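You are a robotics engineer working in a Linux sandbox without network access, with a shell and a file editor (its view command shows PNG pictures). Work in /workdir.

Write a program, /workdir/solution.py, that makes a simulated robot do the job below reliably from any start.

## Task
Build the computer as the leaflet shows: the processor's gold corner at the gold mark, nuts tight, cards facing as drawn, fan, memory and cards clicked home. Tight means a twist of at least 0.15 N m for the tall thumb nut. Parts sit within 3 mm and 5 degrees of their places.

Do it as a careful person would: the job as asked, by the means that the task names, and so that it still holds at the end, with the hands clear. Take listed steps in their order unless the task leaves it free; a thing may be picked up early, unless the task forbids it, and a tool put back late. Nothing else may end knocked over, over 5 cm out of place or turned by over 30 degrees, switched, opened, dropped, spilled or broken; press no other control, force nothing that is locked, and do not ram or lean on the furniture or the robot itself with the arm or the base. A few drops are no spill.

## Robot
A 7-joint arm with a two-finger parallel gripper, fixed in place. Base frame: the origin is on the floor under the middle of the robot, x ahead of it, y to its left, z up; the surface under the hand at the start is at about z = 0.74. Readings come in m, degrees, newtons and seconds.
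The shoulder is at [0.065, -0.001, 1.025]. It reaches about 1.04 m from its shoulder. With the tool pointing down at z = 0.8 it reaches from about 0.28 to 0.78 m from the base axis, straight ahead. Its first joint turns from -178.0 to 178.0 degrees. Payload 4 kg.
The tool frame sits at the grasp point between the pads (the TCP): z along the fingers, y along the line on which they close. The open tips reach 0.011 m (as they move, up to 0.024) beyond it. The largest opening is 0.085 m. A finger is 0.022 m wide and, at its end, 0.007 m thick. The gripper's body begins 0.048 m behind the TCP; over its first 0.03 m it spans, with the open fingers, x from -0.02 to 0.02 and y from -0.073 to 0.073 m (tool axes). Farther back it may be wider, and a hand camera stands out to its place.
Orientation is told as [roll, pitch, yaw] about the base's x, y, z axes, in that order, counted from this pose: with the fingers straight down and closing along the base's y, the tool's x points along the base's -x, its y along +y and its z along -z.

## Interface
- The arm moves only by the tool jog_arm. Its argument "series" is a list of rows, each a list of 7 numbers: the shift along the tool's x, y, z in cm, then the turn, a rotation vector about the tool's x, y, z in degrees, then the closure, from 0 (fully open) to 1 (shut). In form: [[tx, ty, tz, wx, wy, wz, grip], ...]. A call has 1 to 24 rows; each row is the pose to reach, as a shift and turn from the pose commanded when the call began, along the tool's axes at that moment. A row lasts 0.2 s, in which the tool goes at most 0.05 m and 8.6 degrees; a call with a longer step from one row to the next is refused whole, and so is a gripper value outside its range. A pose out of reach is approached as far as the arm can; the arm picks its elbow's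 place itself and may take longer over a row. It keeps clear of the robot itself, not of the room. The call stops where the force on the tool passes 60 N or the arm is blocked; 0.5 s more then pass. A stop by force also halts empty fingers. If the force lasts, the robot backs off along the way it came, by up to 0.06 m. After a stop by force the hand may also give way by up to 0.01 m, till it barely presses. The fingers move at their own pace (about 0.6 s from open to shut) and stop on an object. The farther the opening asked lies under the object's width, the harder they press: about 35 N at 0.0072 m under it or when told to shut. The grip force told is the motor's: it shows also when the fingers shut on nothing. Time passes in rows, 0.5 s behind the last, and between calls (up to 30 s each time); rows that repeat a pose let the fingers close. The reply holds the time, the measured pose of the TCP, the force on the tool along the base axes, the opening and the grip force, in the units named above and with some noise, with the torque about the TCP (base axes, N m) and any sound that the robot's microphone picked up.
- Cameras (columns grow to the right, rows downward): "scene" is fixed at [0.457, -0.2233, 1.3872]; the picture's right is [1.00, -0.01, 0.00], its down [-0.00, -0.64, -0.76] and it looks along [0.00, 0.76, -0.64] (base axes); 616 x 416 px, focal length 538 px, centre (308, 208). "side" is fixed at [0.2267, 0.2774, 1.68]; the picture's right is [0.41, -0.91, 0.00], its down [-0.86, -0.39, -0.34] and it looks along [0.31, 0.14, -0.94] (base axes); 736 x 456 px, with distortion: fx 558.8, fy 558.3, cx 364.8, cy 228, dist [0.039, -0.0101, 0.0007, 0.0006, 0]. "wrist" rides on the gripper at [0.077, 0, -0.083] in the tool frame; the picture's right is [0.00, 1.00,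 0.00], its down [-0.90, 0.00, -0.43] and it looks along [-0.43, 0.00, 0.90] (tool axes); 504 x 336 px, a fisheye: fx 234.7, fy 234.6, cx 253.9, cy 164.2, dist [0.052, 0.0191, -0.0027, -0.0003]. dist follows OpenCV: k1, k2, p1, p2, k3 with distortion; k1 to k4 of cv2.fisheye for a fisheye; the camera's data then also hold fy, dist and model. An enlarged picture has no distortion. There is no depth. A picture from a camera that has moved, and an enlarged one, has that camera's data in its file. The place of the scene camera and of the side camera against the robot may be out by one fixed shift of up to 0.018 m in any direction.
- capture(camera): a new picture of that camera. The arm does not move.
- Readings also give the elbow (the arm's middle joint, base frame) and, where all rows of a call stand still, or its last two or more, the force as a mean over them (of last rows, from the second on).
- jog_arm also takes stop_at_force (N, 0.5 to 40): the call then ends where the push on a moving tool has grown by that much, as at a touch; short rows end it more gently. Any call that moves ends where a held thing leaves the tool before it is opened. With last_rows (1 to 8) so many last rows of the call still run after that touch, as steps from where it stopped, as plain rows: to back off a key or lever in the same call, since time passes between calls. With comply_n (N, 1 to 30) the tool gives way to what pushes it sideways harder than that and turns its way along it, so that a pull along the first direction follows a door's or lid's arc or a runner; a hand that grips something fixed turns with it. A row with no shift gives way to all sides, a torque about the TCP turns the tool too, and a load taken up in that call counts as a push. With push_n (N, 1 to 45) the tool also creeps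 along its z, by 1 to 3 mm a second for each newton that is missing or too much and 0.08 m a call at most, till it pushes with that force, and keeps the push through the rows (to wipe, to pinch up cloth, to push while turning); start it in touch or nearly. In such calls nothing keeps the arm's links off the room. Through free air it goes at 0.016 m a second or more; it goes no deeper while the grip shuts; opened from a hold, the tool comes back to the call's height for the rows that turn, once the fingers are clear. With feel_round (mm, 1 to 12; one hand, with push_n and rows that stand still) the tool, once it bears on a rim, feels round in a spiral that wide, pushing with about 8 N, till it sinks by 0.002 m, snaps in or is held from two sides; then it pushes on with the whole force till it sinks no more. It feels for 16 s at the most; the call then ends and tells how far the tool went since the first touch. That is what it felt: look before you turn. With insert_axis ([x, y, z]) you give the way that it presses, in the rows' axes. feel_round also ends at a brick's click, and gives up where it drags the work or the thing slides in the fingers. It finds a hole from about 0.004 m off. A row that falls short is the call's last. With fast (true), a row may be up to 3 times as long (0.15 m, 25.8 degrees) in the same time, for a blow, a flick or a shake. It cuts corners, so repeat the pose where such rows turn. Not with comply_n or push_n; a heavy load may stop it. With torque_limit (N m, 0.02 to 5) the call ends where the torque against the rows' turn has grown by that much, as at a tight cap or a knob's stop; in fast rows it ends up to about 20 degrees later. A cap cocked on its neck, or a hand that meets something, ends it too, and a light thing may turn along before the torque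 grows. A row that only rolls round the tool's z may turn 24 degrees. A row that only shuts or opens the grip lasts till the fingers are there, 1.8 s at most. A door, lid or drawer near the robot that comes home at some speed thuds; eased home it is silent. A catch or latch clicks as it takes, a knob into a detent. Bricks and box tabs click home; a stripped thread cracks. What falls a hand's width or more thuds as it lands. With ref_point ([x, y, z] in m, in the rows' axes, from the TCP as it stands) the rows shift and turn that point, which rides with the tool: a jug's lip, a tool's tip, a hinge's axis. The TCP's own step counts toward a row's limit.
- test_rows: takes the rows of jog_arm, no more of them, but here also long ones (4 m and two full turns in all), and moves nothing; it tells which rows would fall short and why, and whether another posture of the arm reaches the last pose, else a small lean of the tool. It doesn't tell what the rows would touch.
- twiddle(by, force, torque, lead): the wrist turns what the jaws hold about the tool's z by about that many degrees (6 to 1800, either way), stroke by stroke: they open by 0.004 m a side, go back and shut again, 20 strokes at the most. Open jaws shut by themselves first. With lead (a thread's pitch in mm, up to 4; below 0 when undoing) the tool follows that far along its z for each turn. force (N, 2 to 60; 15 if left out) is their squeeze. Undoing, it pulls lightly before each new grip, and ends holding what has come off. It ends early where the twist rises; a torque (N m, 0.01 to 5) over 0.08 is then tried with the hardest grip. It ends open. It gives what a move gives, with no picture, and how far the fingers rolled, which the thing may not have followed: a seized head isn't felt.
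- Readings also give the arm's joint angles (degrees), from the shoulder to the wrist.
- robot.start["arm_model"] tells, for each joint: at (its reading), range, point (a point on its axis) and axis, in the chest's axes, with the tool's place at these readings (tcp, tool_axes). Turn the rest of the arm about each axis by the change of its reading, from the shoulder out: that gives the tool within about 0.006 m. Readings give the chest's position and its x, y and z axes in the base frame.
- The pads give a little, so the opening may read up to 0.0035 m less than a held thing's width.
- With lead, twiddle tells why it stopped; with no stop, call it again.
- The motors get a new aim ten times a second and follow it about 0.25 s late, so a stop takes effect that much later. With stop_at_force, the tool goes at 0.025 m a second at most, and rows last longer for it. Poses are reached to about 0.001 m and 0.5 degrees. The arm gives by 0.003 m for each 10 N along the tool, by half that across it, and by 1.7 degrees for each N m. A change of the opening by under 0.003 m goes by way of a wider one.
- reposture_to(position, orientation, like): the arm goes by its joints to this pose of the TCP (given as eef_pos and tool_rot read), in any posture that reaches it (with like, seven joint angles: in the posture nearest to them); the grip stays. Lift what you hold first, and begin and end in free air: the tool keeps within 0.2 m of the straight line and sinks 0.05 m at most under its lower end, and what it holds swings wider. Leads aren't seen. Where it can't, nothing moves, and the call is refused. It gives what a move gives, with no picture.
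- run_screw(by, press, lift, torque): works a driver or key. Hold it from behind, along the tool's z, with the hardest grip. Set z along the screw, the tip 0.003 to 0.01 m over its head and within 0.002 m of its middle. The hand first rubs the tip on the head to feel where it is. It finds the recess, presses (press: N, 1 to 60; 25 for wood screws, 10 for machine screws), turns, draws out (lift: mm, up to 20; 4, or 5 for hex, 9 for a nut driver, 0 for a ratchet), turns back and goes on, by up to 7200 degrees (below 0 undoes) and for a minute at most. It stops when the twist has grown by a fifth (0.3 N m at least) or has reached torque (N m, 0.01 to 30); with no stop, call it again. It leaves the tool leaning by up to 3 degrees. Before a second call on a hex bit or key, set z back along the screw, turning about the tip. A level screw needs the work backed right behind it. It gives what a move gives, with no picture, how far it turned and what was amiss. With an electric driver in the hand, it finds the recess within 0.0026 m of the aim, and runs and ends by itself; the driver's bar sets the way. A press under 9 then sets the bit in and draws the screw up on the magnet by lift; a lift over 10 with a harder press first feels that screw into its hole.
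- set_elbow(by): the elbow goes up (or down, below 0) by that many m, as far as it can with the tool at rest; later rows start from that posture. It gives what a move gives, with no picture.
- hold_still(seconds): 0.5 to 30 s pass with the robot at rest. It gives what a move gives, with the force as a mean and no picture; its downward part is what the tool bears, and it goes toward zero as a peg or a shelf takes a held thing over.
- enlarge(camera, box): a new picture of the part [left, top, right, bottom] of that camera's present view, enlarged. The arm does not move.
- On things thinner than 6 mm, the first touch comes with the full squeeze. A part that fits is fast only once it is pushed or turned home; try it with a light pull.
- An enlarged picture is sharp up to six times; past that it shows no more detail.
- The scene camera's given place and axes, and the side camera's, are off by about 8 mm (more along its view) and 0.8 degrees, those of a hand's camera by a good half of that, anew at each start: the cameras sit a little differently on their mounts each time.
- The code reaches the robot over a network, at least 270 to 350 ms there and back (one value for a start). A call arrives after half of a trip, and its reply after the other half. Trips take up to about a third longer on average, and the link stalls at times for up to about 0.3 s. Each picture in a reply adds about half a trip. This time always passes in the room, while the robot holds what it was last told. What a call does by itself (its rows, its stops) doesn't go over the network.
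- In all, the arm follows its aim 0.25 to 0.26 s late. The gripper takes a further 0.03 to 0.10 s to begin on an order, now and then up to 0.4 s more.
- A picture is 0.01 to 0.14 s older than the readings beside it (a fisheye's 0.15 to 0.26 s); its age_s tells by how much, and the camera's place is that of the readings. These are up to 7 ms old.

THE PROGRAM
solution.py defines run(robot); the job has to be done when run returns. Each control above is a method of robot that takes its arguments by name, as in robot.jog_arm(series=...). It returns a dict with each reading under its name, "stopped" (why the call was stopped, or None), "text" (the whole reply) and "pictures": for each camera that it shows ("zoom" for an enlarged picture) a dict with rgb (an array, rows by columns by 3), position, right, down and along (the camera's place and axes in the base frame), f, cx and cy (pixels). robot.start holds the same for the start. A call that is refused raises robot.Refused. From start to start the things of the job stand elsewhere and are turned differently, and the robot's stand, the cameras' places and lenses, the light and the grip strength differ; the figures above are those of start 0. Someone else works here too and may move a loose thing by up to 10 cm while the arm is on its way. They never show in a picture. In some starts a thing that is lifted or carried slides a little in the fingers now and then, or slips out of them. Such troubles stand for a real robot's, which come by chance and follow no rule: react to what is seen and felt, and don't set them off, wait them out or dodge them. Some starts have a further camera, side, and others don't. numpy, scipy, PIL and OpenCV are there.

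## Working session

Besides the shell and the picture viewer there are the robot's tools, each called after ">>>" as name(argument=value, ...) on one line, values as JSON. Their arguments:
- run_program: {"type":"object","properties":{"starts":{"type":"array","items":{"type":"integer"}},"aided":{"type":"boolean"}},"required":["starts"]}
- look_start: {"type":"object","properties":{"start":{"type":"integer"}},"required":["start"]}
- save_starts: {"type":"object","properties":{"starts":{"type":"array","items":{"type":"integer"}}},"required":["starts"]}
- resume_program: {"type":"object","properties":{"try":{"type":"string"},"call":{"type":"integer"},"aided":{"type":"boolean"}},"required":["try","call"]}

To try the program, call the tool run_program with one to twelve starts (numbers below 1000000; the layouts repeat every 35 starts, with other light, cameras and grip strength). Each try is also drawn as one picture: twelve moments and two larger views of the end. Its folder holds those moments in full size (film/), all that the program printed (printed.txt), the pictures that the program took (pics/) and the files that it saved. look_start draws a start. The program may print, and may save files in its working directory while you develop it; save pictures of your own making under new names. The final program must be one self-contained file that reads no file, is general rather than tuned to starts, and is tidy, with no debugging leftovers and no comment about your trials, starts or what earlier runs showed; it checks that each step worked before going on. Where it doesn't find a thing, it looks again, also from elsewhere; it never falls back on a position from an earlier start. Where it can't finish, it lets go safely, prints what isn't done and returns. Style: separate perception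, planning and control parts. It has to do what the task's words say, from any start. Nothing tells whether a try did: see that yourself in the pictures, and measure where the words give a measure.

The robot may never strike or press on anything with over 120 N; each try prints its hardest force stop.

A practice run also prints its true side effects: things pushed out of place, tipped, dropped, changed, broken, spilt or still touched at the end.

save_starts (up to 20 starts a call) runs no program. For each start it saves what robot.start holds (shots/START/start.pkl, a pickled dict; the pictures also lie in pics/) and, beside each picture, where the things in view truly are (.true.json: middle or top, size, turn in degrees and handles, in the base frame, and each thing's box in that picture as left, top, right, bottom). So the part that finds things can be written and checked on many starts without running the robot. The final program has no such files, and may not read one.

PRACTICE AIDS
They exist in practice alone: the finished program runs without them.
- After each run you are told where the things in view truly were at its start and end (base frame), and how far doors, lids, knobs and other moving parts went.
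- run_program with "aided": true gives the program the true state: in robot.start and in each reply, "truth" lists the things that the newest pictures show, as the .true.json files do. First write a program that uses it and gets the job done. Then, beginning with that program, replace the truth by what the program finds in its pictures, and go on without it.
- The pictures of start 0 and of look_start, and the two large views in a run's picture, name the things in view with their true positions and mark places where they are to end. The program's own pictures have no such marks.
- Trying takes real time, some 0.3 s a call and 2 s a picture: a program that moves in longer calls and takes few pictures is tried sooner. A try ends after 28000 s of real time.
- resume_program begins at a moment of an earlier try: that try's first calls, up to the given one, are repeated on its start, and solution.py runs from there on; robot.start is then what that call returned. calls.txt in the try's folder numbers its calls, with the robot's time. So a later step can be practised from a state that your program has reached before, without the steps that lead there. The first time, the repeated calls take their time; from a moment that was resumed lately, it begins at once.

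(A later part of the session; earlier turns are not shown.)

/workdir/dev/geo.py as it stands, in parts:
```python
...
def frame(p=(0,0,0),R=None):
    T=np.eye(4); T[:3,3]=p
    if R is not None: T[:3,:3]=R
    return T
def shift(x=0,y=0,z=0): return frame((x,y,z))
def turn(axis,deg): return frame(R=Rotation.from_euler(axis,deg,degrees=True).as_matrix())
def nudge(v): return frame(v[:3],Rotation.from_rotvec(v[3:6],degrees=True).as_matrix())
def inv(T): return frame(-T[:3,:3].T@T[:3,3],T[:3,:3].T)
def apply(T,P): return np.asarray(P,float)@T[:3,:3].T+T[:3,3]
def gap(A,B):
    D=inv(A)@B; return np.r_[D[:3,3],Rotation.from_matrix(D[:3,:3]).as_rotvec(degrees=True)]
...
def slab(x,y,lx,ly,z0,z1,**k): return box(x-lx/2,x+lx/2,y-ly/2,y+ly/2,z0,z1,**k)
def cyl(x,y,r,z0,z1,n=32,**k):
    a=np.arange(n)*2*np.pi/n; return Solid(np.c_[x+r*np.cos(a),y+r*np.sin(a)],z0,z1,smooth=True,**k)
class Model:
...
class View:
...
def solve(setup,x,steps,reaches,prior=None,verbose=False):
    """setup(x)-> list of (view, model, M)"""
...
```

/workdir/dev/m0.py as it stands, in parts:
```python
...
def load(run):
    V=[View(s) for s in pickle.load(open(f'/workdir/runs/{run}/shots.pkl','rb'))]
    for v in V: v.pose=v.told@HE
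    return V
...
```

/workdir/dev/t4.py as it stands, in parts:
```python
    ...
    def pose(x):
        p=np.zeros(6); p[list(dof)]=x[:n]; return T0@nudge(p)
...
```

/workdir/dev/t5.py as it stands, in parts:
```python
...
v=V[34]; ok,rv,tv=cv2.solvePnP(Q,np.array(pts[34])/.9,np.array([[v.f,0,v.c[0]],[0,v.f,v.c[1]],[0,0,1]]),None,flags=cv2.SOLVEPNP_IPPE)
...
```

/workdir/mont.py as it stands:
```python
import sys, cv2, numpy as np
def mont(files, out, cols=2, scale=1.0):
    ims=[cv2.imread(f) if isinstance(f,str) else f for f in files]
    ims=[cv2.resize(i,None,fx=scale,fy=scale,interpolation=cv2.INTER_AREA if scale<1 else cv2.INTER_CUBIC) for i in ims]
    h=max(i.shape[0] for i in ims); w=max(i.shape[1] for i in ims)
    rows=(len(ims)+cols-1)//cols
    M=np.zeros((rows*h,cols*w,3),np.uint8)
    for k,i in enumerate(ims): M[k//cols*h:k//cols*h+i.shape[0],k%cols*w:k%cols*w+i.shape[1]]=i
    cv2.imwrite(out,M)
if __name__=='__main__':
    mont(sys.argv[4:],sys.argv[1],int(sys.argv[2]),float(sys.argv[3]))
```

```bash
cd /workdir; cat dev/geo.py; cat dev/m0.py; cat dev/t2.py
```

```text
import numpy as np, cv2
from scipy.spatial.transform import Rotation
def unit(v): return v/np.linalg.norm(v,axis=-1,keepdims=True)
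def frame(p=(0,0,0),R=None):
    T=np.eye(4); T[:3,3]=p
    if R is not None: T[:3,:3]=R
    return T
def shift(x=0,y=0,z=0): return frame((x,y,z))
def turn(axis,deg): return frame(R=Rotation.from_euler(axis,deg,degrees=True).as_matrix())
def nudge(v): return frame(v[:3],Rotation.from_rotvec(v[3:6],degrees=True).as_matrix())
def inv(T): return frame(-T[:3,:3].T@T[:3,3],T[:3,:3].T)
def apply(T,P): return np.asarray(P,float)@T[:3,:3].T+T[:3,3]
def gap(A,B):
    D=inv(A)@B; return np.r_[D[:3,3],Rotation.from_matrix(D[:3,:3]).as_rotvec(degrees=True)]
class Solid:
    def __init__(s,poly,z0,z1,smooth=False,use='tbs',place=None,hides=True):
        poly=np.array(poly,float); n=len(poly); nxt=np.roll(poly,-1,0); d=unit(nxt-poly)
        side=np.c_[d[:,1],-d[:,0],np.zeros(n)]; up=np.tile([0,0,1.],(n,1))
        at=lambda q,z: np.c_[q,np.full(n,z)]
        parts={'t':(at(poly,z1),at(nxt,z1),up,side,np.ones(n)),'b':(at(poly,z0),at(nxt,z0),-up,side,np.ones(n)),
               's':(at(poly,z0),at(poly,z1),side,np.roll(side,1,0),np.full(n,not smooth))}
        T=np.eye(4) if place is None else place; R=T[:3,:3]
        s.edges=[(apply(T,a),apply(T,b),m@R.T,k@R.T,c>0) for a,b,m,k,c in (parts[u] for u in use)]
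        s.N=np.r_[side,[[0,0,1],[0,0,-1]]]@R.T
        s.d=np.einsum('ij,ij->i',s.N,apply(T,np.r_[at(poly,z0),[[0,0,z1],[0,0,z0]]])); s.hides=hides
    def blocks(s,eye,P,grow=-0.05):
        room=s.d+grow-s.N@eye; rate=(P-eye)@s.N.T
        with np.errstate(divide='ignore',invalid='ignore'): t=room/rate
        enter=np.where(rate<0,t,0).max(1); leave=np.where(rate>=0,t,1).min(1)
        return np.maximum(enter,0)<np.minimum(leave,1)
def box(x0,x1,y0,y1,z0,z1,**k): return Solid([(x0,y0),(x1,y0),(x1,y1),(x0,y1)],z0,z1,**k)
def slab(x,y,lx,ly,z0,z1,**k): return box(x-lx/2,x+lx/2,y-ly/2,y+ly/2,z0,z1,**k)
def cyl(x,y,r,z0,z1,n=32,**k):
    a=np.arange(n)*2*np.pi/n; return Solid(np.c_[x+r*np.cos(a),y+r*np.sin(a)],z0,z1,smooth=True,**k)
class Model:
    def __init__(s,solids,step=2.0,counts=None):
        s.solids=solids
        E=[e for o in solids for e in o.edges]; own=np.concatenate([np.full(len(e[0]),i) for i,o in enumerate(solids) for e in o.edges])
        A,B,N1,N2,sharp=(np.concatenate([e[k] for e in E]) for k in range(5))
        L=np.linalg.norm(B-A,axis=1); s.counts=n=np.maximum(1,(L/step).astype(int)) if counts is None else counts
        i=np.repeat(np.arange(len(L)),n); t=np.concatenate([(np.arange(k)+.5)/k for k in n])
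        s.P=A[i]+(B-A)[i]*t[:,None]; s.T=unit(B-A+1e-12)[i]; s.N1,s.N2,s.sharp,s.own,s.edge=N1[i],N2[i],sharp[i],own[i],i
    def visible(s,eye):
        v=eye-s.P; f1=(s.N1*v).sum(1)>0; f2=(s.N2*v).sum(1)>0
        ok=(f1!=f2)|(f1&f2&s.sharp)
        for o in s.solids:
            if o.hides: ok[ok]=~o.blocks(eye,s.P[ok])
        return ok
class View:
    def __init__(s,pic):
        s.rgb=pic['rgb']; s.f=pic['f']; s.c=np.array([pic['cx'],pic['cy']])-0.5
        u,_,vt=np.linalg.svd(np.array([pic['right'],pic['down'],pic['along']]).T)
        s.told=frame(np.array(pic['position'])*1000,u@vt); s.pose=s.told
        s.img=cv2.GaussianBlur(s.rgb.astype('f4'),(0,0),0.7); s.tag=pic.get('tag'); s.pic=pic
    def pix(s,q): return q[...,:2]/q[...,2:]*s.f+s.c
    def sample(s,uv): return cv2.remap(s.img,uv[...,0].astype('f4'),uv[...,1].astype('f4'),cv2.INTER_CUBIC,borderMode=cv2.BORDER_REPLICATE)
def match(view,model,M,reach,thr=4.0):
    """M: model->camera.  returns idx, image point, normal, weight"""
    i=np.flatnonzero(model.visible(inv(M)[:3,3]))
    q=apply(M,model.P[i]); uv=view.pix(q); h,w=view.rgb.shape[:2]
    ok=(q[:,2]>10)&(uv>reach+2).all(1)&(uv<np.array([w,h])-reach-3).all(1); i,q,uv=i[ok],q[ok],uv[ok]
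    if not len(i): return i,uv,uv,np.zeros(0)
    t=unit(view.pix(q+.1*model.T[i]@M[:3,:3].T)-uv); n=np.c_[-t[:,1],t[:,0]]
    o=np.arange(-reach-1,reach+1.01,.5)
    prof=sum(view.sample(uv[:,None]+o[:,None]*n[:,None]+k*t[:,None]) for k in(-1.5,0,1.5))/3
    g=np.linalg.norm(prof[:,2:]-prof[:,:-2],axis=2); o=o[1:-1]
    a,b,c=g[:,:-2],g[:,1:-1],g[:,2:]; o=o[1:-1]
    sc=np.where((b>a)&(b>=c)&(b>thr),np.sqrt(b)*np.exp(-.5*(o/(.6*reach))**2),0)
    k=sc.argmax(1); r=np.arange(len(i)); ok=sc[r,k]>0
    a,b,c=a[r,k],b[r,k],c[r,k]; d=o[k]+.25*(a-c)/np.minimum(a-2*b+c,-1e-6)
    return i[ok],(uv+d[:,None]*n)[ok],n[ok],(np.minimum(b,25)/25)[ok]
def solve(setup,x,steps,reaches,prior=None,verbose=False):
    """setup(x)-> list of (view, model, M)"""
    x=np.array(x,float); x0=x.copy(); steps=np.broadcast_to(steps,x.shape)
    for reach in reaches:
        S=setup(x); ms=[match(v,m,M,reach) for v,m,M in S]
        def res(S): return np.concatenate([((v.pix(apply(M,m.P[k[0]]))-k[1])*k[2]).sum(1) for (v,m,M),k in zip(S,ms)])
        r=res(S); w0=np.concatenate([k[3] for k in ms])
        J=np.stack([(res(setup(x+np.eye(len(x))[j]*steps[j]))-r)/steps[j] for j in range(len(x))],1)
        dx=np.zeros(len(x)); P=np.diag(np.broadcast_to(1/np.square(prior if prior is not None else 1e3),x.shape))
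        for it in range(8):
            e=r+J@dx; w=w0/(1+(e/max(.5,reach*.5*.7**it))**2)
            H=J.T@(J*w[:,None])+P; dx=-np.linalg.solve(H,J.T@(w*r)+P@(x-x0))
        x+=dx; e=r+J@dx
        if verbose: print(reach,len(e),np.median(abs(e)).round(3),np.mean(abs(e)<1).round(2))
    return x,e,ms,H
def draw(view,model,M,sc=2,im=None,col=(0,255,255)):
    if im is None: im=cv2.resize(view.rgb[...,::-1],None,fx=sc,fy=sc,interpolation=cv2.INTER_CUBIC)
    ok=model.visible(inv(M)[:3,3])
    for u in view.pix(apply(M,model.P[ok])):
        u=(u+.5)*sc-.5
        if abs(u).max()<5000: cv2.circle(im,(int(u[0]*16),int(u[1]*16)),14,col,-1,cv2.LINE_AA,4)
    return im
import sys,pickle,time; sys.path[:0]=['/workdir','/workdir/dev']
from geo import *
from mont import mont
np.set_printoptions(precision=2,suppress=True,linewidth=180)
cal=np.load('/workdir/dev/cal0.npy')
HE=nudge(cal[:6]); B=shift(517,429,751)@turn('z',-45)@nudge([*cal[6:8],0,0,0,cal[9]])
def load(run):
    V=[View(s) for s in pickle.load(open(f'/workdir/runs/{run}/shots.pkl','rb'))]
    for v in V: v.pose=v.told@HE
    return V
def rect(v,T,u0,u1,v0,v1,res,st=10,fine=2):
    X,Y=np.meshgrid(np.arange(u0,u1,res),np.arange(v1,v0,-res))
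    uv=v.pix(apply(inv(v.pose)@T,np.stack([X,Y,0*X],-1)))
    o=cv2.remap(v.rgb[...,::-1],uv[...,0].astype('f4'),uv[...,1].astype('f4'),cv2.INTER_CUBIC)
    o=(255*(o/255.)**.65).astype('u1')
    for x in range(int(np.ceil(u0/st))*st,int(u1),st):
        u=int(round((x-u0)/res)); cv2.putText(o,str(x),(u-10,12),0,.4,(255,255,255))
        for y in range(int(np.ceil(v0/st))*st,int(v1),st):
            w=int(round((v1-y)/res)); cv2.circle(o,(u,w),1,(255,0,255),-1); cv2.putText(o,str(y),(0,w+3),0,.4,(255,255,255))
    return o
def face(y): return B@shift(0,y,0)@turn('x',90)
def top(z): return B@shift(0,0,z)
import sys,pickle,time; sys.path[:0]=['/workdir','/workdir/dev']
from geo import *
from mont import mont
np.set_printoptions(precision=2,suppress=True,linewidth=180)
S=pickle.load(open('runs/005_start0/shots.pkl','rb'))
V=[View(s) for s in S]
he=np.load('dev/he0.npy')[:6]; he=np.r_[he[:3]*1000,np.degrees(he[3:])]
B0=shift(517,429,751)@turn('z',-45)
D=dict(sock=47,sockz=22,sy=32,m1=66,m2=90,ml=71.5,mw=9,sz=23,rx=-40.5,ry=-38,rl=77.5,yx=-62.5,yy=-72,yl=33,bx=66,by=-38,bl=25,px=66,py=-72,pl=29,cw=8.6,pz=16)
def board(d,counts=None):
    z=d['pz']; k=dict(use='t')
    so=[slab(0,d['sy'],d['sock'],d['sock'],z,d['sockz'],**k)]+[slab(x,d['sy'],d['mw'],d['ml'],z,d['sz'],**k) for x in(-d['m2'],-d['m1'],d['m1'],d['m2'])]
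    so+=[slab(d[c+'x'],d[c+'y'],d[c+'l'],d['cw'],z,d['sz'],**k) for c in 'rybp']
    return Model(so,counts=counts)
m=board(D)
ids=[i for i,s in enumerate(S) if s['tag'][:3] in('boa','soc','mem','red','yel','blu') and 'card' not in s['tag'] and 'mod' not in s['tag'] and 'dri' not in s['tag']]
def setup(x): return [(V[i],m,inv(V[i].told@nudge(x[:6]))@B0@nudge([*x[6:9],0,0,x[9]])) for i in ids]
t=time.time()
x,e,ms,H=solve(setup,np.r_[he,0,0,0,0],.01,[6,4,3,2],verbose=True); print(x,time.time()-t)
keys=[k for k in D if k not in('sy','sz','pz')]
def setup2(x):
    mm=board({**D,**dict(zip(keys,x[10:]))},m.counts)
    return [(V[i],mm,inv(V[i].told@nudge(x[:6]))@B0@nudge([*x[6:9],0,0,x[9]])) for i in ids]
x,e,ms,H=solve(setup2,np.r_[x,[D[k] for k in keys]],.01,[3,2,2],verbose=True); print(x[:10],dict(zip(keys,x[10:].round(2).tolist())))
SS=setup2(x)
for i,(v,mm,M) in zip(ids,SS):
    y,e,_,_=solve(lambda y:[(v,mm,M@nudge([y[0],y[1],0,0,0,0]))],[0,0],.01,[4,3,2]); print(i,v.tag,y,np.median(abs(e)).round(2),end=' | ')
mont([draw(*SS[k],sc=1.5) for k in (0,1,4,12,13,17)],'v/a.png',3,.85)
np.save('dev/cal0.npy',x[:10])
```

View /workdir/start0/pics/000_scene.png

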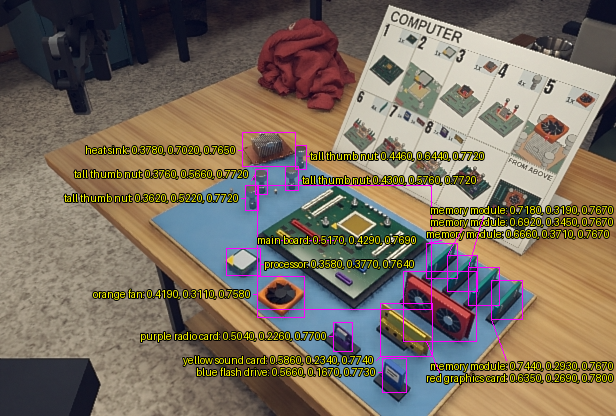

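```bash
cd /workdir; cat dev/show.py; for r in runs/00[3-8]*; do python3 -c "
import pickle,sys
try:
  S=pickle.load(open('$r/shots.pkl','rb')); print('$r',[s['tag'] for s in S])
except Exception as e: print('$r',e)"; done; ls runs/003_start0/pics | head -50; cat shots/0/pics/*scene.true.json | head -80
```

```text
import sys,pickle,cv2,re
sys.path.insert(0,'/workdir')
from mont import mont
S=pickle.load(open(sys.argv[1]+'/shots.pkl','rb'))
pat=sys.argv[2]; cols=int(sys.argv[3]); sc=float(sys.argv[4]) if len(sys.argv)>4 else 1
ims=[]
for i,s in enumerate(S):
    if re.search(pat,s['tag']):
        im=s['rgb'][...,::-1].copy(); cv2.putText(im,f"{i} {s['tag']}",(4,16),0,0.55,(255,255,255),3);cv2.putText(im,f"{i} {s['tag']}",(4,16),0,0.55,(0,0,200),1); ims.append(im)
mont(ims,'/workdir/v/a.png',cols,sc); print(len(ims))
runs/003_start0 [Errno 2] No such file or directory: 'runs/003_start0/shots.pkl'
runs/004_start0 [Errno 2] No such file or directory: 'runs/004_start0/shots.pkl'
runs/005_start0 ['board50,0', 'board50,20', 'board0,0', 'board0,20', 'board-45,0', 'board-90,0', 'board-90,20', 'board-135,0', 'board-180,0', 'board-180,20', 'board-225,0', 'board-225,20', 'sock-180', 'memL-180', 'memR-180', 'red-180', 'yel-180', 'blue-180', 'processor-180', 'heat sink-180', 'tall thumb nut-180', 'orange fan-180', 'memory module-180', 'red graphics card-180', 'blue flash drive-180', 'yellow sound card-180', 'purple radio card-180', 'sock-90', 'memL-90', 'memR-90', 'red-90', 'yel-90', 'blue-90', 'processor-90', 'heat sink-90', 'tall thumb nut-90', 'orange fan-90', 'memory module-90', 'red graphics card-90', 'blue flash drive-90', 'yellow sound card-90', 'purple radio card-90', 'sock0', 'memL0', 'memR0', 'red0', 'yel0', 'blue0', 'processor0', 'heat sink0', 'tall thumb nut0', 'orange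 fan0', 'memory module0', 'red graphics card0', 'blue flash drive0', 'yellow sound card0', 'purple radio card0']
runs/006_start0 ['main board45', 'processor45', 'heat sink45', 'tall thumb nut45', 'orange fan45', 'memory module45', 'red graphics card45', 'blue flash drive45', 'yellow sound card45', 'purple radio card45', 'main board0', 'processor0', 'heat sink0', 'tall thumb nut0', 'orange fan0', 'memory module0', 'red graphics card0', 'blue flash drive0', 'yellow sound card0', 'purple radio card0', 'main board-45', 'processor-45', 'heat sink-45', 'tall thumb nut-45', 'orange fan-45', 'memory module-45', 'red graphics card-45', 'blue flash drive-45', 'yellow sound card-45', 'purple radio card-45', 'main board-180', 'processor-180', 'heat sink-180', 'tall thumb nut-180', 'orange fan-180', 'memory module-180', 'red graphics card-180', 'blue flash drive-180', 'yellow sound card-180', 'purple radio card-180', 'main board-225', 'processor-225', 'heat sink-225', 'tall thumb nut-225', 'orange fan-225', 'memory module-225', 'red graphics card-225', 'blue flash drive-225', 'yellow sound card-225', 'purple radio card-225', 'main board-268', 'processor-268', 'heat sink-268', 'tall thumb nut-268', 'orange fan-268', 'memory module-268', 'red graphics card-268', 'blue flash drive-268', 'yellow sound card-268', 'purple radio card-268']
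runs/007_start0 ['fing0', 'fing0.2', 'fing0.4', 'fing0.5', 'fing0.6', 'fing0.75', 'fing0.9', 'fing1', 'cpu grip', 'cpu over', 'cpu over', 'cpu in', 'cpu in', 'cpu done', 'cpu done']
runs/008_start0 [Errno 2] No such file or directory: 'runs/008_start0/shots.pkl'
000_scene.json
000_scene.png
000_side.json
000_side.png
000_wrist.json
000_wrist.png
001_zoom.json
001_zoom.png
002_zoom.json
002_zoom.png
003_zoom.json
003_zoom.png
004_zoom.json
004_zoom.png
005_zoom.json
005_zoom.png
006_zoom.json
006_zoom.png
007_zoom.json
007_zoom.png
008_zoom.json
008_zoom.png
009_zoom.json
009_zoom.png
010_zoom.json
010_zoom.png
011_zoom.json
011_zoom.png
012_zoom.json
012_zoom.png
014_zoom.json
014_zoom.png
015_zoom.json
015_zoom.png
016_zoom.json
016_zoom.png
017_zoom.json
017_zoom.png
{"time_s": 0.0, "things": [{"name": "main board", "centre": [0.517, 0.429, 0.769], "size": [0.215, 0.19, 0.037], "yaw": -45.0, "tilt": 0, "foot_top_z": [0.751, 0.788], "box": [257, 185, 431, 309]}, {"name": "processor", "centre": [0.358, 0.377, 0.764], "size": [0.038, 0.038, 0.006], "yaw": -41.0, "tilt": 0, "foot_top_z": [0.761, 0.767], "box": [226, 248, 260, 275]}, {"name": "heat sink", "centre": [0.378, 0.702, 0.765], "size": [0.086, 0.086, 0.031], "yaw": -157.0, "tilt": 10, "foot_top_z": [0.74, 0.789], "box": [242, 132, 295, 166]}, {"name": "tall thumb nut", "centre": [0.376, 0.566, 0.772], "size": [0.022, 0.022, 0.043], "yaw": 18.0, "tilt": 0, "foot_top_z": [0.751, 0.794], "box": [255, 169, 267, 194]}, {"name": "tall thumb nut", "centre": [0.362, 0.522, 0.772], "size": [0.022, 0.022, 0.043], "yaw": -45.0, "tilt": 0, "foot_top_z": [0.751, 0.794], "box": [245, 185, 258, 210]}, {"name": "tall thumb nut", "centre": [0.446, 0.644, 0.772], "size": [0.022, 0.022, 0.043], "yaw": 76.0, "tilt": 0, "foot_top_z":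 [0.751, 0.794], "box": [295, 145, 306, 169]}, {"name": "tall thumb nut", "centre": [0.43, 0.576, 0.772], "size": [0.022, 0.022, 0.043], "yaw": 142.0, "tilt": 0, "foot_top_z": [0.751, 0.794], "box": [285, 166, 298, 190]}, {"name": "orange fan", "centre": [0.419, 0.311, 0.758], "size": [0.05, 0.05, 0.015], "yaw": -40.0, "tilt": 0, "foot_top_z": [0.751, 0.766], "box": [257, 276, 304, 317]}, {"name": "memory module", "centre": [0.666, 0.371, 0.767], "size": [0.006, 0.068, 0.031], "yaw": -45.0, "tilt": 0, "foot_top_z": [0.752, 0.783], "box": [426, 243, 457, 278]}, {"name": "memory module", "centre": [0.692, 0.345, 0.767], "size": [0.006, 0.068, 0.031], "yaw": -45.0, "tilt": 0, "foot_top_z": [0.752, 0.783], "box": [447, 255, 477, 291]}, {"name": "memory module", "centre": [0.718, 0.319, 0.767], "size": [0.006, 0.068, 0.031], "yaw": -45.0, "tilt": 0, "foot_top_z": [0.752, 0.783], "box": [468, 267, 499, 305]}, {"name": "memory module", "centre": [0.744, 0.293, 0.767], "size": [0.006, 0.068, 0.031], "yaw": -45.0, "tilt": 0, "foot_top_z": [0.752, 0.783], "box": [491, 280, 522, 319]}, {"name": "red graphics card", "centre": [0.635, 0.269, 0.78], "size": [0.11, 0.013, 0.057], "yaw": -45.0, "tilt": 0, "foot_top_z": [0.752, 0.809], "box": [403, 271, 476, 341]}, {"name": "blue flash drive", "centre": [0.566, 0.167, 0.773], "size": [0.028, 0.008, 0.043], "yaw": -45.0, "tilt": 0, "foot_top_z": [0.752, 0.795], "box": [382, 358, 406, 392]}, {"name": "yellow sound card", "centre": [0.586, 0.234, 0.774], "size": [0.08, 0.008, 0.045], "yaw": -45.0, "tilt": 0, "foot_top_z": [0.752, 0.797], "box": [380, 303, 432, 356]}, {"name": "purple radio card", "centre": [0.504, 0.226, 0.77], "size": [0.03, 0.006, 0.037], "yaw": -45.0, "tilt": 0, "foot_top_z": [0.752, 0.789], "box": [333, 322, 352, 351]}]}
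```

```bash
cd /workdir; python3 mont.py v/a.png 4 0.65 runs/003_start0/pics/00[1-9]_zoom.png runs/003_start0/pics/01[0-2]_zoom.png; python3 dev/show.py runs/006_start0 'heat sink|orange fan' 4 0.75; cp v/a.png v/b.png; python3 mont.py v/a.png 4 0.65 runs/003_start0/pics/00[1-9]_zoom.png runs/003_start0/pics/01[0-2]_zoom.png
```

```text
12
```

View /workdir/v/a.png

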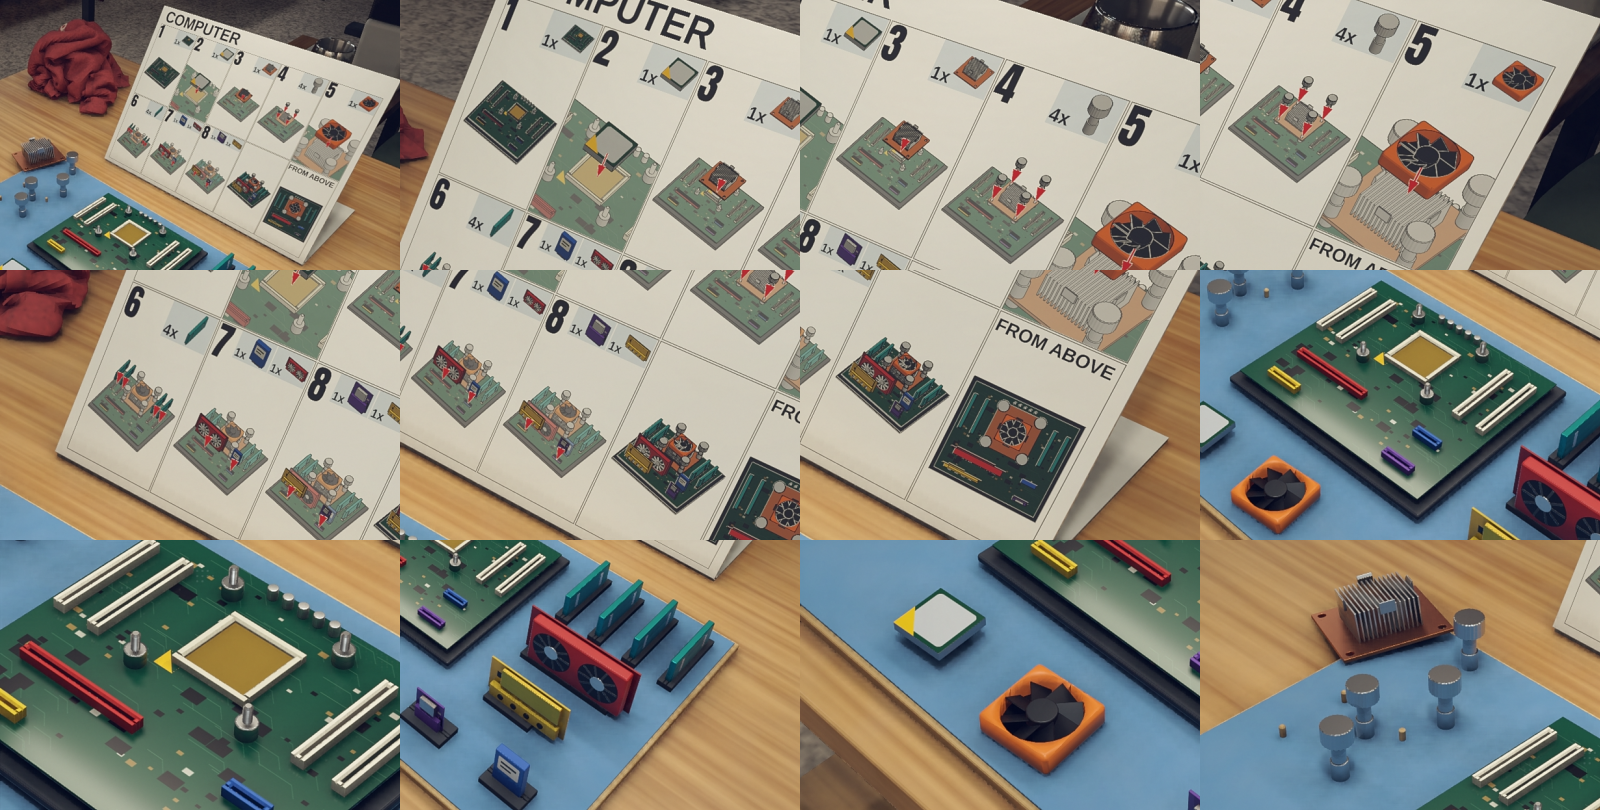

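View /workdir/v/b.png

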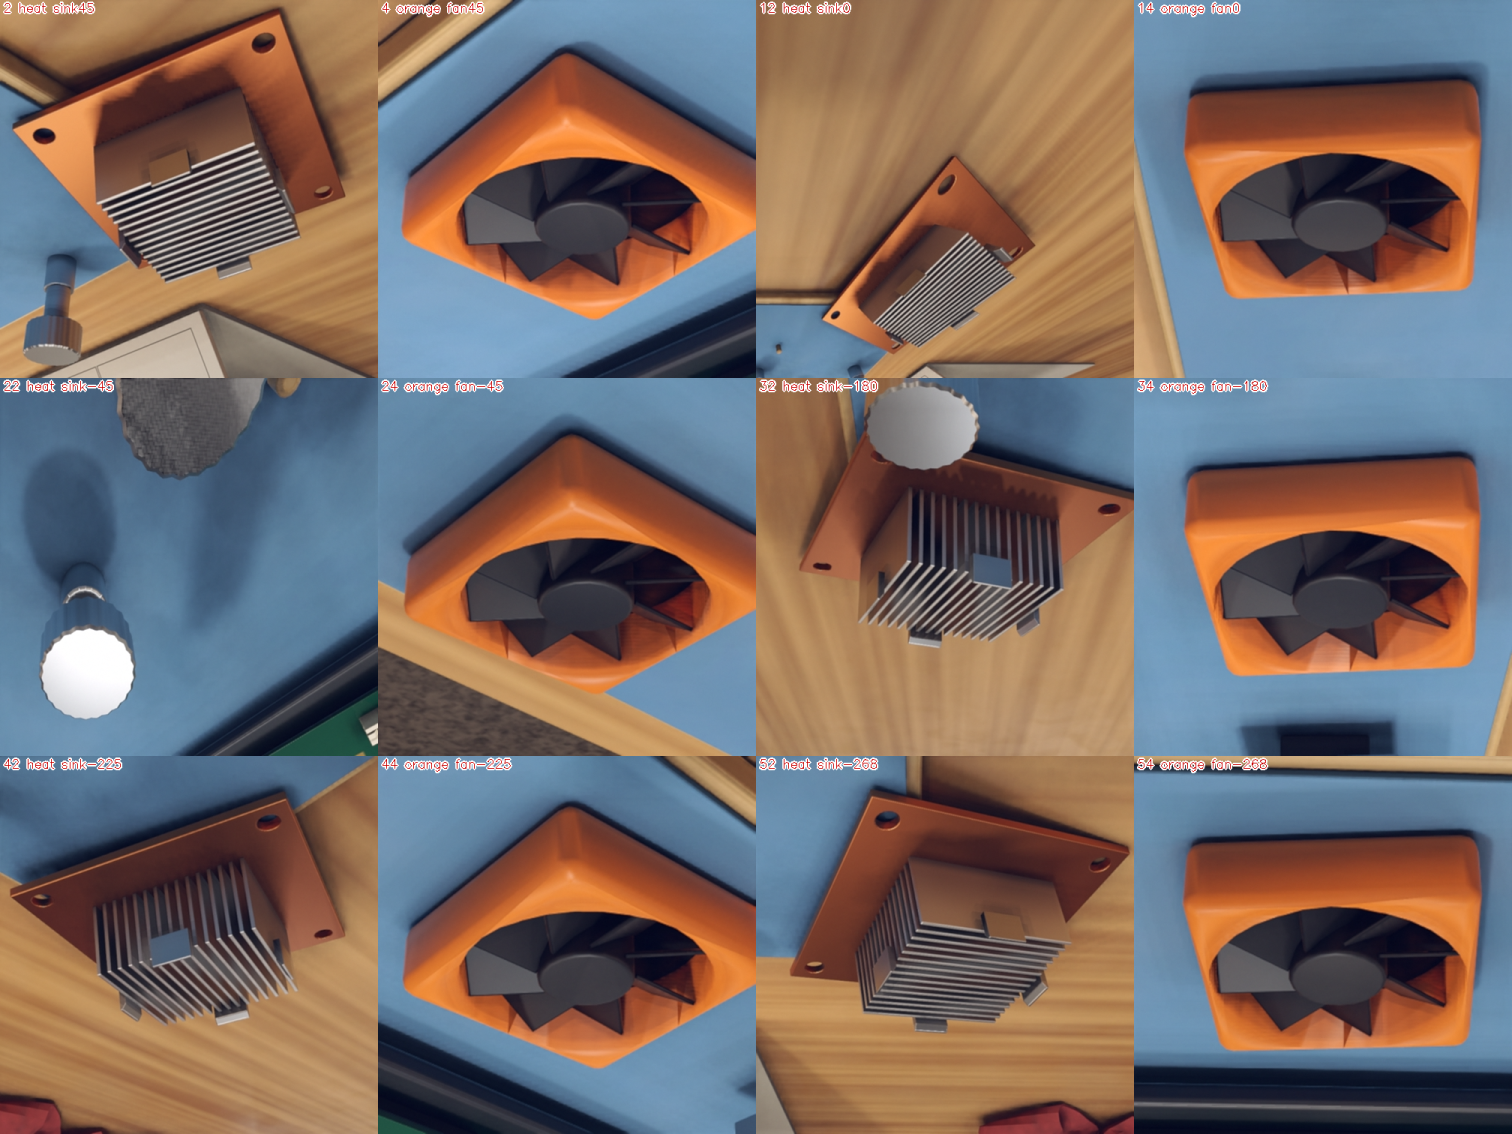

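```bash
cd /workdir; python3 -c "
import pickle
s=pickle.load(open('shots/0/start.pkl','rb'))
print([k for k in s]); print(s['arm_model']); print(s['text'][:1500]); print({k:(v if k!='rgb' else v.shape) for k,v in s['pictures']['wrist'].items()});print({k:(v if k!='rgb' else v.shape) for k,v in s['pictures']['side'].items()})
import numpy as np
for i in range(35):
    s=pickle.load(open(f'shots/{i}/start.pkl','rb')); w=s['pictures']['wrist']; print(i,s['eef_pos'],s['tool_rot'],s['joint angles'],round(w['f']),list(s['pictures']))
" | cut -c1-1500; cat dev/t5.py | head -60
```

```text
['stopped', 'text', 'time_s', 'eef_pos', 'tool_rot', 'force', 'ft_torque', 'opening', 'gripper_force', 'joint angles', 'elbow', 'chest position', 'chest axes', 'pictures', 'arm_model']
{'at': [74.02, 18.69, 0.25, 85.53, -0.09, 75.77, 106.26], 'range': [[-175.0, 175.0], [-126.0, 126.0], [-175.0, 175.0], [2.0, 145.0], [-175.0, 175.0], [-117.0, 117.0], [-175.0, 175.0]], 'point': [[0.06, 0.0, -0.1284], [0.0652, -0.0015, 0.0], [0.0899, 0.0616, 0.1993], [0.1023, 0.1282, 0.3986], [0.1527, 0.3239, 0.3474], [0.1812, 0.4226, 0.3213], [0.181, 0.4226, 0.1539]], 'axis': [[0.0, 0.0, 1.0], [-0.9614, 0.2753, 0.0], [-0.0882, -0.3081, -0.9473], [-0.9602, 0.2792, -0.0014], [-0.271, -0.9307, 0.2456], [-0.9601, 0.2796, 0.0001], [0.0, -0.0001, 1.0]], 'slides': [False, False, False, False, False, False, False], 'tcp': [0.181, 0.4227, 0.0118], 'tool_axes': [[-1.0, -0.0005, 0.0], [-0.0005, 1.0, 0.0001], [0.0, 0.0001, -1.0]]}
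time_s: 0.0
eef_pos: [0.181, 0.4226, 1.0365]
tool_rot: [0.0, 0.0, 0.1]
force: [-0.6, -0.3, 0.6]
ft_torque: [-0.04, 0.01, 0.01]
opening: 0.0853
gripper_force: 0.0
joint angles: [74.0, 18.7, 0.2, 85.5, -0.1, 75.8, 106.3]
elbow: [0.1005, 0.1278, 1.422]
chest position: [-0.0002, 0.0001, 1.0247]
chest axes: [[1.0, 0.0004, 0.0], [-0.0004, 1.0, 0.0], [0.0, 0.0, 1.0]]
{'position': array([0.1036, 0.4228, 1.1202]), 'right': array([-9.e-04,  1.e+00,  4.e-04]), 'down': array([9.028e-01, 6.000e-04, 4.300e-01]), 'along': array([ 4.300e-01,  7.000e-04, -9.028e-01]), 'f': 234.7, 'cx': 253.9, 'cy': 164.2, 'fy': 234.6, 'dist': array([ 0.052 ,  0.0191, -0.0027, -0.0003]), 'model': 'fisheye', 'age_s': 0.209, 'rgb': (336, 504, 3)}
{'position': array([0.2267, 0.2774, 1.68  ]), 'right': array([ 0.4119, -0.9112,  0.    ]), 'down': array([-0.8565, -0.3872, -0.3414]), 'along': array([ 0.3111,  0.1406, -0.9399]), 'f': 558.8, 'cx': 364.8, 'cy': 228.0, 'fy': 558.3, 'dist': array([ 0.039 , -0.0101,  0.0007,  0.0006,  0.    ]), 'model': 'radial', 'age_s': 0.123, 'rgb': (456, 736, 3)}
0 [0.181, 0.4226, 1.0365] [0.0, 0.0, 0.1] [74.0, 18.7, 0.2, 85.5, -0.1, 75.8, 106.3] 235 ['scene', 'wrist', 'side']
1 [0.2841, 0.3617, 0.9932] [0.0, 0.0, 0.0] [56.5, 18.8, -2.1, 93.8, 0.8, 67.4, 121.2] 235 ['scene', 'wrist', 'side']
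2 [0.5432, -0.0287, 0.9978] [0.0, -0.1, 0.0] [23.8, 29.9, 44.4, 83.0, -21.1, 75.5, -158.0] 235 ['scene', 'wrist', 'side']
3 [0.0222, 0.4498, 1.007] [0.0, 0.0, 0.0] [94.2, 21.4, -0.6, 87.1, 0.2, 71.4, 85.1] 235 ['scene', 'wrist', 'side']
4 [0.1632, 0.4297, 1.0136] [0.0, 0.0, 0.0] [73.3, 20.0, -4.2, 88.0, 1.5, 72.0, 102.3] 235 ['scene', 'wrist', 'side']
5 [0.4398, 0.1347, 1.0905] [0.0, 0.0, 0.0] [-24.5, 24.1, -66.8, 82.7, 22.1, 87.5, 138.7] 235 ['scene', 'wrist', 'side']
6 [0.321, 0.3051, 1.0422] [0.0, 0.0, 0.0] [44.2, 13.8, -6.5, 91.5, 1.6, 74.8, 129.1] 235 ['scene', 'wrist', 'side']
7 [0.4139, 0.3118, 1.0249] [0.0, 0.0, 0.0] [35.6, 23.8, -8.6, 80.6, 3.6, 75.9, 135.7] 235 ['scene', 'wrist', 'side']
8 [0.1849, 0.4211, 1.0778] [0.0, 0.0, 0.0] [74.4, 17.5, 1.7, 79.6, -0.5, 82.9, 107.2] 235 ['scene', 'wrist', 'side']
9 [0.4043, 0.2187, 1.091] [0.0, 0.0, 0.1] [7.6, 16.0, -33.5, 82.2, 8.8, 84.4, 139.1] 235 ['scene', 'wrist', 'side']
10 [0.4351, -0.0123, 1.0655] [0.0, -0.1, 0.0] [120.7, -41.1, 78.1, 94.3, 40.2, 94.5, 137.4] 235 ['scene', 'wrist', 'side']
11 [0.3497, 0.2306, 1.1012] [0.0, 0.0, 0.0] [25.1, 8.5, -15.7, 87.3, 2.3, 84.4, 139.2] 235 ['scene', 'wrist', 'side']
12 [0.4595, -0.0174, 1.0252] [0.0, 0.0, 0.0] [125.7, -50.3, 77.4, 95.9, 49.1, 95.8, 131.6] 235 ['scene', 'wrist', 'side']
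13 [0.2452, 0.3891, 1.0256] [0.0, 0.0, 0.0] [64.8, 17.9, 0.6, 88.7, -0.2, 73.4, 115.9] 235 ['scene', 'wrist', 'side']
14 [0.4772, 0.2597, 1.0775] [0.0, 0.0, 0.1] [22.9, 25.9, -15.1, 68.1, 6.6, 86.8, 143.1] 235 ['scene', 'wrist', 'side']
15 [0.4797, 0.1506, 0.9945] [0.0, -0.1, 0.0] [-10.9, 28.3, -47.0, 88.7, 21.4, 72.2, 140.8] 235 ['scene', 'wrist', 'side']
16 [0.2065, 0.4109, 1.0] [0.0, 0.0, 0.0] [68.9, 19.8, -1.7, 90.9, 0.6, 69.3, 109.2] 235 ['scene', 'wrist', 'side']
17 [0.4288, 0.1663, 1.0866] [0.0, 0.0, 0.0] [1.5, 15.1, -30.2, 83.7, 7.6, 83.3, 148.3] 235 ['scene', 'wrist', 'side']
18 [0.1933, 0.4043, 1.0512] [0.0, 0.0, 0.0] [71.2, 16.4, -0.5, 86.0, 0.1, 77.6, 108.3] 235 ['scene', 'wrist', 'side']
19 [0.1827, 0.422, 1.018] [0.0, 0.0, 0.0] [72.7, 19.4, -1.2, 88.1, 0.4, 72.5, 106.1] 235 ['scene', 'wrist', 'side']
20 [0.4658, 0.2606, 1.0119] [0.1, 0.0, 0.0] [20.7, 26.6, -18.7, 79.9, 8.5, 74.9, 140.2] 235 ['scene', 'wrist', 'side']
21 [0.3097, 0.3402, 1.0218] [0.0, 0.0, 0.0] [53.3, 16.9, -0.4, 90.9, 0.1, 72.2, 126.3] 235 ['scene', 'wrist', 'side']
22 [0.2496, 0.4129, 1.024] [0.0, 0.0, 0.0] [63.7, 21.2, -2.2, 84.3, 0.8, 74.5, 114.1] 235 ['scene', 'wrist', 'side']
23 [0.32, 0.2908, 1.0823] [0.0, 0.0, 0.0] [48.8, 10.8, 0.9, 87.6, -0.2, 81.6, 132.2] 235 ['scene', 'wrist', 'side']
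24 [0.1318, 0.4403, 1.0189] [0.1, -0.1, 0.1] [78.5, 20.2, -2.9, 86.8, 1.2, 72.9, 98.4] 235 ['scene', 'wrist', 'side']
25 [0.1303, 0.4409, 1.0749] [0.0, 0.0, 0.0] [84.1, 18.6, 4.9, 78.6, -1.6, 82.9, 100.7] 235 ['scene', 'wrist', 'side']
26 [0.5267, -0.0753, 1.0471] [0.0, 0.0, 0.0] [11.6, 24.4, 32.9, 78.3, -13.1, 81.1, -159.0] 235 ['scene', 'wrist', 'side']
27 [0.4549, 0.2973, 1.0374] [0.0, 0.0, 0.0] [30.0, 26.7, -11.2, 73.9, 5.1, 79.8, 139.1] 235 ['scene', 'wrist', 'side']
28 [0.207, 0.4107, 1.047] [0.0, 0.0, 0.0] [68.5, 18.0, -2.2, 84.7, 0.7, 77.4, 109.3] 235 ['scene', 'wrist', 'side']
29 [0.4515, 0.1762, 1.0534] [0.1, -0.1, 0.0] [-7.3, 22.8, -46.5, 84.0, 16.6, 80.2, 140.3] 235 ['scene', 'wrist', 'side']
30 [0.2032, 0.4153, 1.0394] [0.0, 0.0, 0.0] [70.3, 18.6, -0.7, 85.2, 0.2, 76.3, 109.0] 235 ['scene', 'wrist', 'side']
31 [0.5432, 0.0181, 1.0086] [0.0, 0.0, 0.0] [-27.7, 34.6, -52.4, 79.2, 27.3, 79.3, 155.4] 235 ['scene', 'wrist', 'side']
32 [0.457, -0.0507, 1.0415] [0.0, 0.0, 0.0] [120.8, -48.5, 77.4, 93.6, 47.5, 97.0, 138.1] 235 ['scene', 'wrist', 'side']
33 [0.3011, 0.3677, 1.0377] [0.0, 0.0, 0.0] [56.0, 18.7, -0.7, 85.4, 0.2, 76.0, 123.2] 235 ['scene', 'wrist', 'side']
34 [0.4428, 0.3148, 1.0457] [0.0, 0.0, 0.0] [36.5, 26.2, -4.5, 72.5, 2.0, 81.3, 139.1] 235 ['scene', 'wrist', 'side']
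from t4 import *
def proc(d): return [slab(0,0,d['L'],d['L'],-d['h'],0)]
ims+=fitdims('proc',proc,dict(L=38,h=6),B@shift(-75,-150,16)@turn('z',4),'L h',reaches=(12,8,6,4,3,3))
def fan(d): return [slab(0,0,d['L'],d['L'],-d['h'],0,use='tb'),cyl(0,0,d['r'],-1,d['zr'],use='t',hides=False),cyl(0,0,d['hub'],-5,d['zh'],use='t',hides=False)]
ims+=fitdims('orange',fan,dict(L=50,h=15,r=22.5,zr=0,hub=8.5,zh=0),B@shift(15,-153,15)@turn('z',5),'L h r zr hub zh',reaches=(12,8,6,4,3,3))
def nut(d): return [cyl(0,0,d['R'],-d['h'],0,use='tbs'),cyl(0,0,d['r1'],-d['h1'],-d['h'],use='s'),cyl(0,0,d['r2'],-d['h2'],-d['h1'])]
ims+=fitdims('tall',nut,dict(R=11,h=14,r1=5,h1=28,r2=6.5,h2=43),shift(376,566,794),'R h r1 h1 r2 h2',dof=(0,1,2),reaches=(14,12,8,6,4,3,3),skip=('tall thumb nut-45',))
def studs(d): return [o for sx in(-1,1) for sy in(-1,1) for o in (cyl(sx*d['a'],sy*d['a'],d['R'],d['z0'],d['z1'],use='t'),cyl(sx*d['a'],sy*d['a'],d['r'],d['z1'],d['z2'],use='ts'))]
ims+=fitdims('sock|main',studs,dict(a=36,R=6,z0=17,z1=25.5,r=2.5,z2=37),B@shift(0,32,0),'a R z1 r z2',dof=(0,1),reaches=(6,4,3,3))
def sink(d):
    so=[slab(0,0,d['L'],d['L'],-d['t'],0)]+[cyl(sx*d['a'],sy*d['a'],d['r'],-.1,0,use='t',hides=False,n=12) for sx in(-1,1) for sy in(-1,1)]
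    return so+[slab(0,0,d['fx'],d['fy'],0,d['fz'],use='t')]
from scipy.optimize import least_squares
A=V
# hole positions picked in the three steep views
pts={19:[(613-454,52),(874-454,148),(790-454,331),(565-454,263)],34:[(637-454,517-454),(874-454,627-454),(775-454,851-454),(574-454,759-454)],49:[(607-454,993-908),(823-454,1098-908),(716-454,1315-908),(515-454,1230-908)]}
Q=np.array([[-36,36,0],[36,36,0],[36,-36,0],[-36,-36,0.]])
v=V[34]; ok,rv,tv=cv2.solvePnP(Q,np.array(pts[34])/.9,np.array([[v.f,0,v.c[0]],[0,v.f,v.c[1]],[0,0,1]]),None,flags=cv2.SOLVEPNP_IPPE)
T=v.pose@frame(tv.ravel(),cv2.Rodrigues(rv)[0]); print(gap(np.eye(4),T))
ims+=fitdims('heat',sink,dict(L=86,t=3,a=36,r=3.5,fx=50,fy=48,fz=22),T,'L t a r fx fy fz',reaches=(14,10,8,6,4,3,3),skip=('heat sink-45','heat sink0_'))
mont(ims,'/workdir/v/a.png',5,1)
```

```bash
cd /workdir; cat > dev/arm.py <<'EOF'
import numpy as np, pickle, cv2
from geo import *
DOWN=np.diag([-1.,1,-1])
FLIP=frame(R=DOWN)
def yaw_of(T): return np.degrees(np.arctan2(T[1,0],T[0,0]))
def wrap(a,period=360): return (a+period/2)%period-period/2
def fish(c,pc):
    r=np.hypot(pc[...,0],pc[...,1])+1e-9; th=np.arctan2(r,pc[...,2]); d=th*np.polyval([*c['dist'][::-1],1],th**2)
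    return np.stack([c['cx']+c['f']*d*pc[...,0]/r,c['cy']+c['fy']*d*pc[...,1]/r],-1)
class Arm:
    def __init__(s,robot,cam=None):
        s.robot=robot; s._read(robot.start); s.aim=s.pose.copy(); s.doubt=1.; s.closure=0. if s.opening>80 else 1.
        s.shoulder=np.array([62,0,1025.]); s.shots=[]; s.B=np.eye(4); s.HE=np.eye(4)
        c=s.cam=robot.capture(camera='wrist')['pictures']['wrist']; s.mount=inv(s.pose)@View(c).told
    def _read(s,r):
        s.reply=r; s.pose=frame(1000*np.array(r['eef_pos']),Rotation.from_euler('xyz',r['tool_rot'],degrees=True).as_matrix()@DOWN)
        s.opening=1000*r['opening']; s.q=r['joint angles']; s.force=np.array(r.get('mean force',r['force'])); return r
    def call(s,name,**kw):
        r=s._read(getattr(s.robot,name)(**kw)); s.aim=s.pose.copy(); s.doubt=1.; return r
    def send(s,poses,closure=None,**kw):
        if closure is not None: s.closure=closure
        rows=[[*(g[:3]/10),*g[3:],s.closure] for g in (gap(s.aim,p) for p in poses)]
        way=np.linalg.norm(poses[-1][:3,3]-s.aim[:3,3])+3*np.linalg.norm(rows[-1][3:6])
        r=s._read(s.robot.jog_arm(series=[[float(x) for x in w] for w in rows],**kw))
        off=gap(poses[-1],s.pose)
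        if r['stopped'] or 'push_n' in kw or abs(off).max()>2.5: s.aim=s.pose.copy(); s.doubt=1.
        else:
            s.doubt+=(way/100)**2+.02; k=s.doubt/(s.doubt+1); s.doubt*=1-k; s.aim=poses[-1]@nudge(k*off)
        return r
    def move(s,T,closure=None,step=40,hold=0,**kw):
        A=s.aim; az=lambda X: np.degrees(np.arctan2(X[1,3],X[0,3]-s.shoulder[0]))
        dyaw=wrap(yaw_of(T@FLIP)-yaw_of(A@FLIP)); q7=s.q[6]+dyaw-wrap(az(T)-az(A)); dyaw+=wrap(q7)-q7
        rest=Rotation.from_matrix(A[:3,:3].T@turn('z',-dyaw)[:3,:3]@T[:3,:3]).as_rotvec(degrees=True); d=T[:3,3]-A[:3,3]
        n=int(max(np.linalg.norm(d)/step,(abs(dyaw)+np.linalg.norm(rest))/8))+1
        P=[frame(A[:3,3]+d*t,turn('z',dyaw*t)[:3,:3]@A[:3,:3]@nudge([0,0,0,*(rest*t)])[:3,:3]) for t in np.arange(1,n+1)/n]+[T]*hold
        size=20 if abs(dyaw)>150 else 24
        for chunk in np.array_split(np.array(P),-(-len(P)//size)):
            r=s.send(chunk,closure,**kw)
            if r['stopped']: break
        return r
    def grip(s,width): return s.send([s.aim]*2,float(np.clip(1-width/85.3,0,1)))
    def reaches(s,T): return np.linalg.norm(apply(T,[0,0,-309.5])-s.shoulder)<722
    def zoom(s,target,radius,tag=''):
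        pc=apply(inv(s.pose@s.mount@s.HE),target); u=fish(s.cam,pc); rad=max(40,234.7*np.arctan(radius/np.linalg.norm(pc)))
        box=[int(np.clip(u[0]-rad,0,480)),int(np.clip(u[1]-rad,0,310)),int(np.clip(u[0]+rad,20,504)),int(np.clip(u[1]+rad,20,336))]
        pic=s.robot.enlarge(camera='wrist',box=box)['pictures']['zoom']
        pic=dict(pic,tag=tag,tool=s.pose,opening=s.opening); s.shots.append(pic); v=View(pic); v.pose=v.told@s.HE; return v
    def ext(s,cam,target,radius,tag=''):
        if not hasattr(s,'_'+cam): setattr(s,'_'+cam,s.robot.capture(camera=cam)['pictures'][cam])
        c=getattr(s,'_'+cam)
        pc=np.array([c['right'],c['down'],c['along']])@(target-1000*c['position']); u=pc[:2]/pc[2]*c['f']+[c['cx'],c['cy']]; rad=c['f']*radius/pc[2]
        h,w=c['rgb'].shape[:2]
        box=[int(max(0,u[0]-rad*1.4)),int(max(0,u[1]-rad)),int(min(w,u[0]+rad*1.4)),int(min(h,u[1]+rad))]
        pic=s.robot.enlarge(camera=cam,box=box)['pictures']['zoom']; s.shots.append(dict(pic,tag=tag,cam=cam)); return pic
    def say(s,tag=''):
        r=s.reply; Rb=s.B[:3,:3]
        extra=[l for l in r['text'].split('\n') if l.split(':')[0] not in ('time_s','eef_pos','tool_rot','force','mean force','ft_torque','opening','gripper_force','joint angles','elbow','chest position','chest axes','truth') and not l.startswith('joints allow')]
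        L=inv(s.B)@s.pose@FLIP
        print(tag,'t%.0f'%r['time_s'],L[:3,3].round(1),Rotation.from_matrix(L[:3,:3]).as_euler('xyz',degrees=True).round(1),'F',(Rb.T@s.force).round(1),'T',(Rb.T@r['ft_torque']).round(2),'op %.1f'%s.opening,r['gripper_force'],*extra)
    def save(s): pickle.dump(s.shots,open('shots.pkl','wb'))
    def at(s,x,y,z,phi): return s.B@shift(x,y,z)@turn('z',phi)@FLIP
    def settle(s,T,tol=.35,tries=6):
        for i in range(tries):
            s.move(T,step=3)
            e=gap(T,s.pose)
            if np.hypot(*e[:2])<tol and np.linalg.norm(e[3:])<.5: break
        return e
def tipdepth(w): return np.interp(w,[0,8.6,21,34,42,51,68,85],[24.3,24.6,24.4,23.5,22.6,20.9,17.1,11.1])
EOF
cat > /tmp/t.py <<'EOF'
import sys; sys.path.insert(0,'/workdir/dev')
from m0 import *
V=load('005_start0')+load('006_start0')
from scipy.optimize import least_squares
pts=[(637-454,517-454),(874-454,627-454),(775-454,851-454),(574-454,759-454)]
Q=np.array([[-36,36,0],[36,36,0],[36,-36,0],[-36,-36,0.]])
v=V[34]; ok,rv,tv=cv2.solvePnP(Q,np.array(pts)/.9,np.array([[v.f,0,v.c[0]],[0,v.f,v.c[1]],[0,0,1]]),None,flags=cv2.SOLVEPNP_IPPE)
T=v.pose@frame(tv.ravel(),cv2.Rodrigues(rv)[0])
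m=Model([slab(0,0,85.5,85.5,-3,0)]+[cyl(sx*36,sy*36,3.4,-.1,0,use='t',hides=False,n=12) for sx in(-1,1) for sy in(-1,1)]+[slab(0,0,50,47.7,0,24,use='t')])
VV=[v for v in V if v.tag.startswith('heat') and v.tag!='heat sink-45']
x,e,ms,H=solve(lambda x:[(v,m,inv(v.pose)@T@nudge(x)) for v in VV],np.zeros(6),.01,[14,10,8,6,4,3,3],verbose=True)
T=T@nudge(x)@turn('z',90); print(T, Rotation.from_matrix(T[:3,:3]).as_euler('xyz',degrees=True)); np.save('/workdir/dev/sink0.npy',T)
EOF
python3 /tmp/t.py
```

```text
14 2585 0.787 0.56
10 2578 0.58 0.67
8 2563 0.548 0.7
6 2564 0.528 0.73
4 2541 0.492 0.76
3 2530 0.485 0.77
3 2529 0.48 0.78
[[  0.92  -0.37  -0.11 379.05]
 [  0.38   0.92   0.12 700.63]
 [  0.06  -0.15   0.99 752.67]
 [  0.     0.     0.     1.  ]] [-8.72 -3.53 22.59]
```

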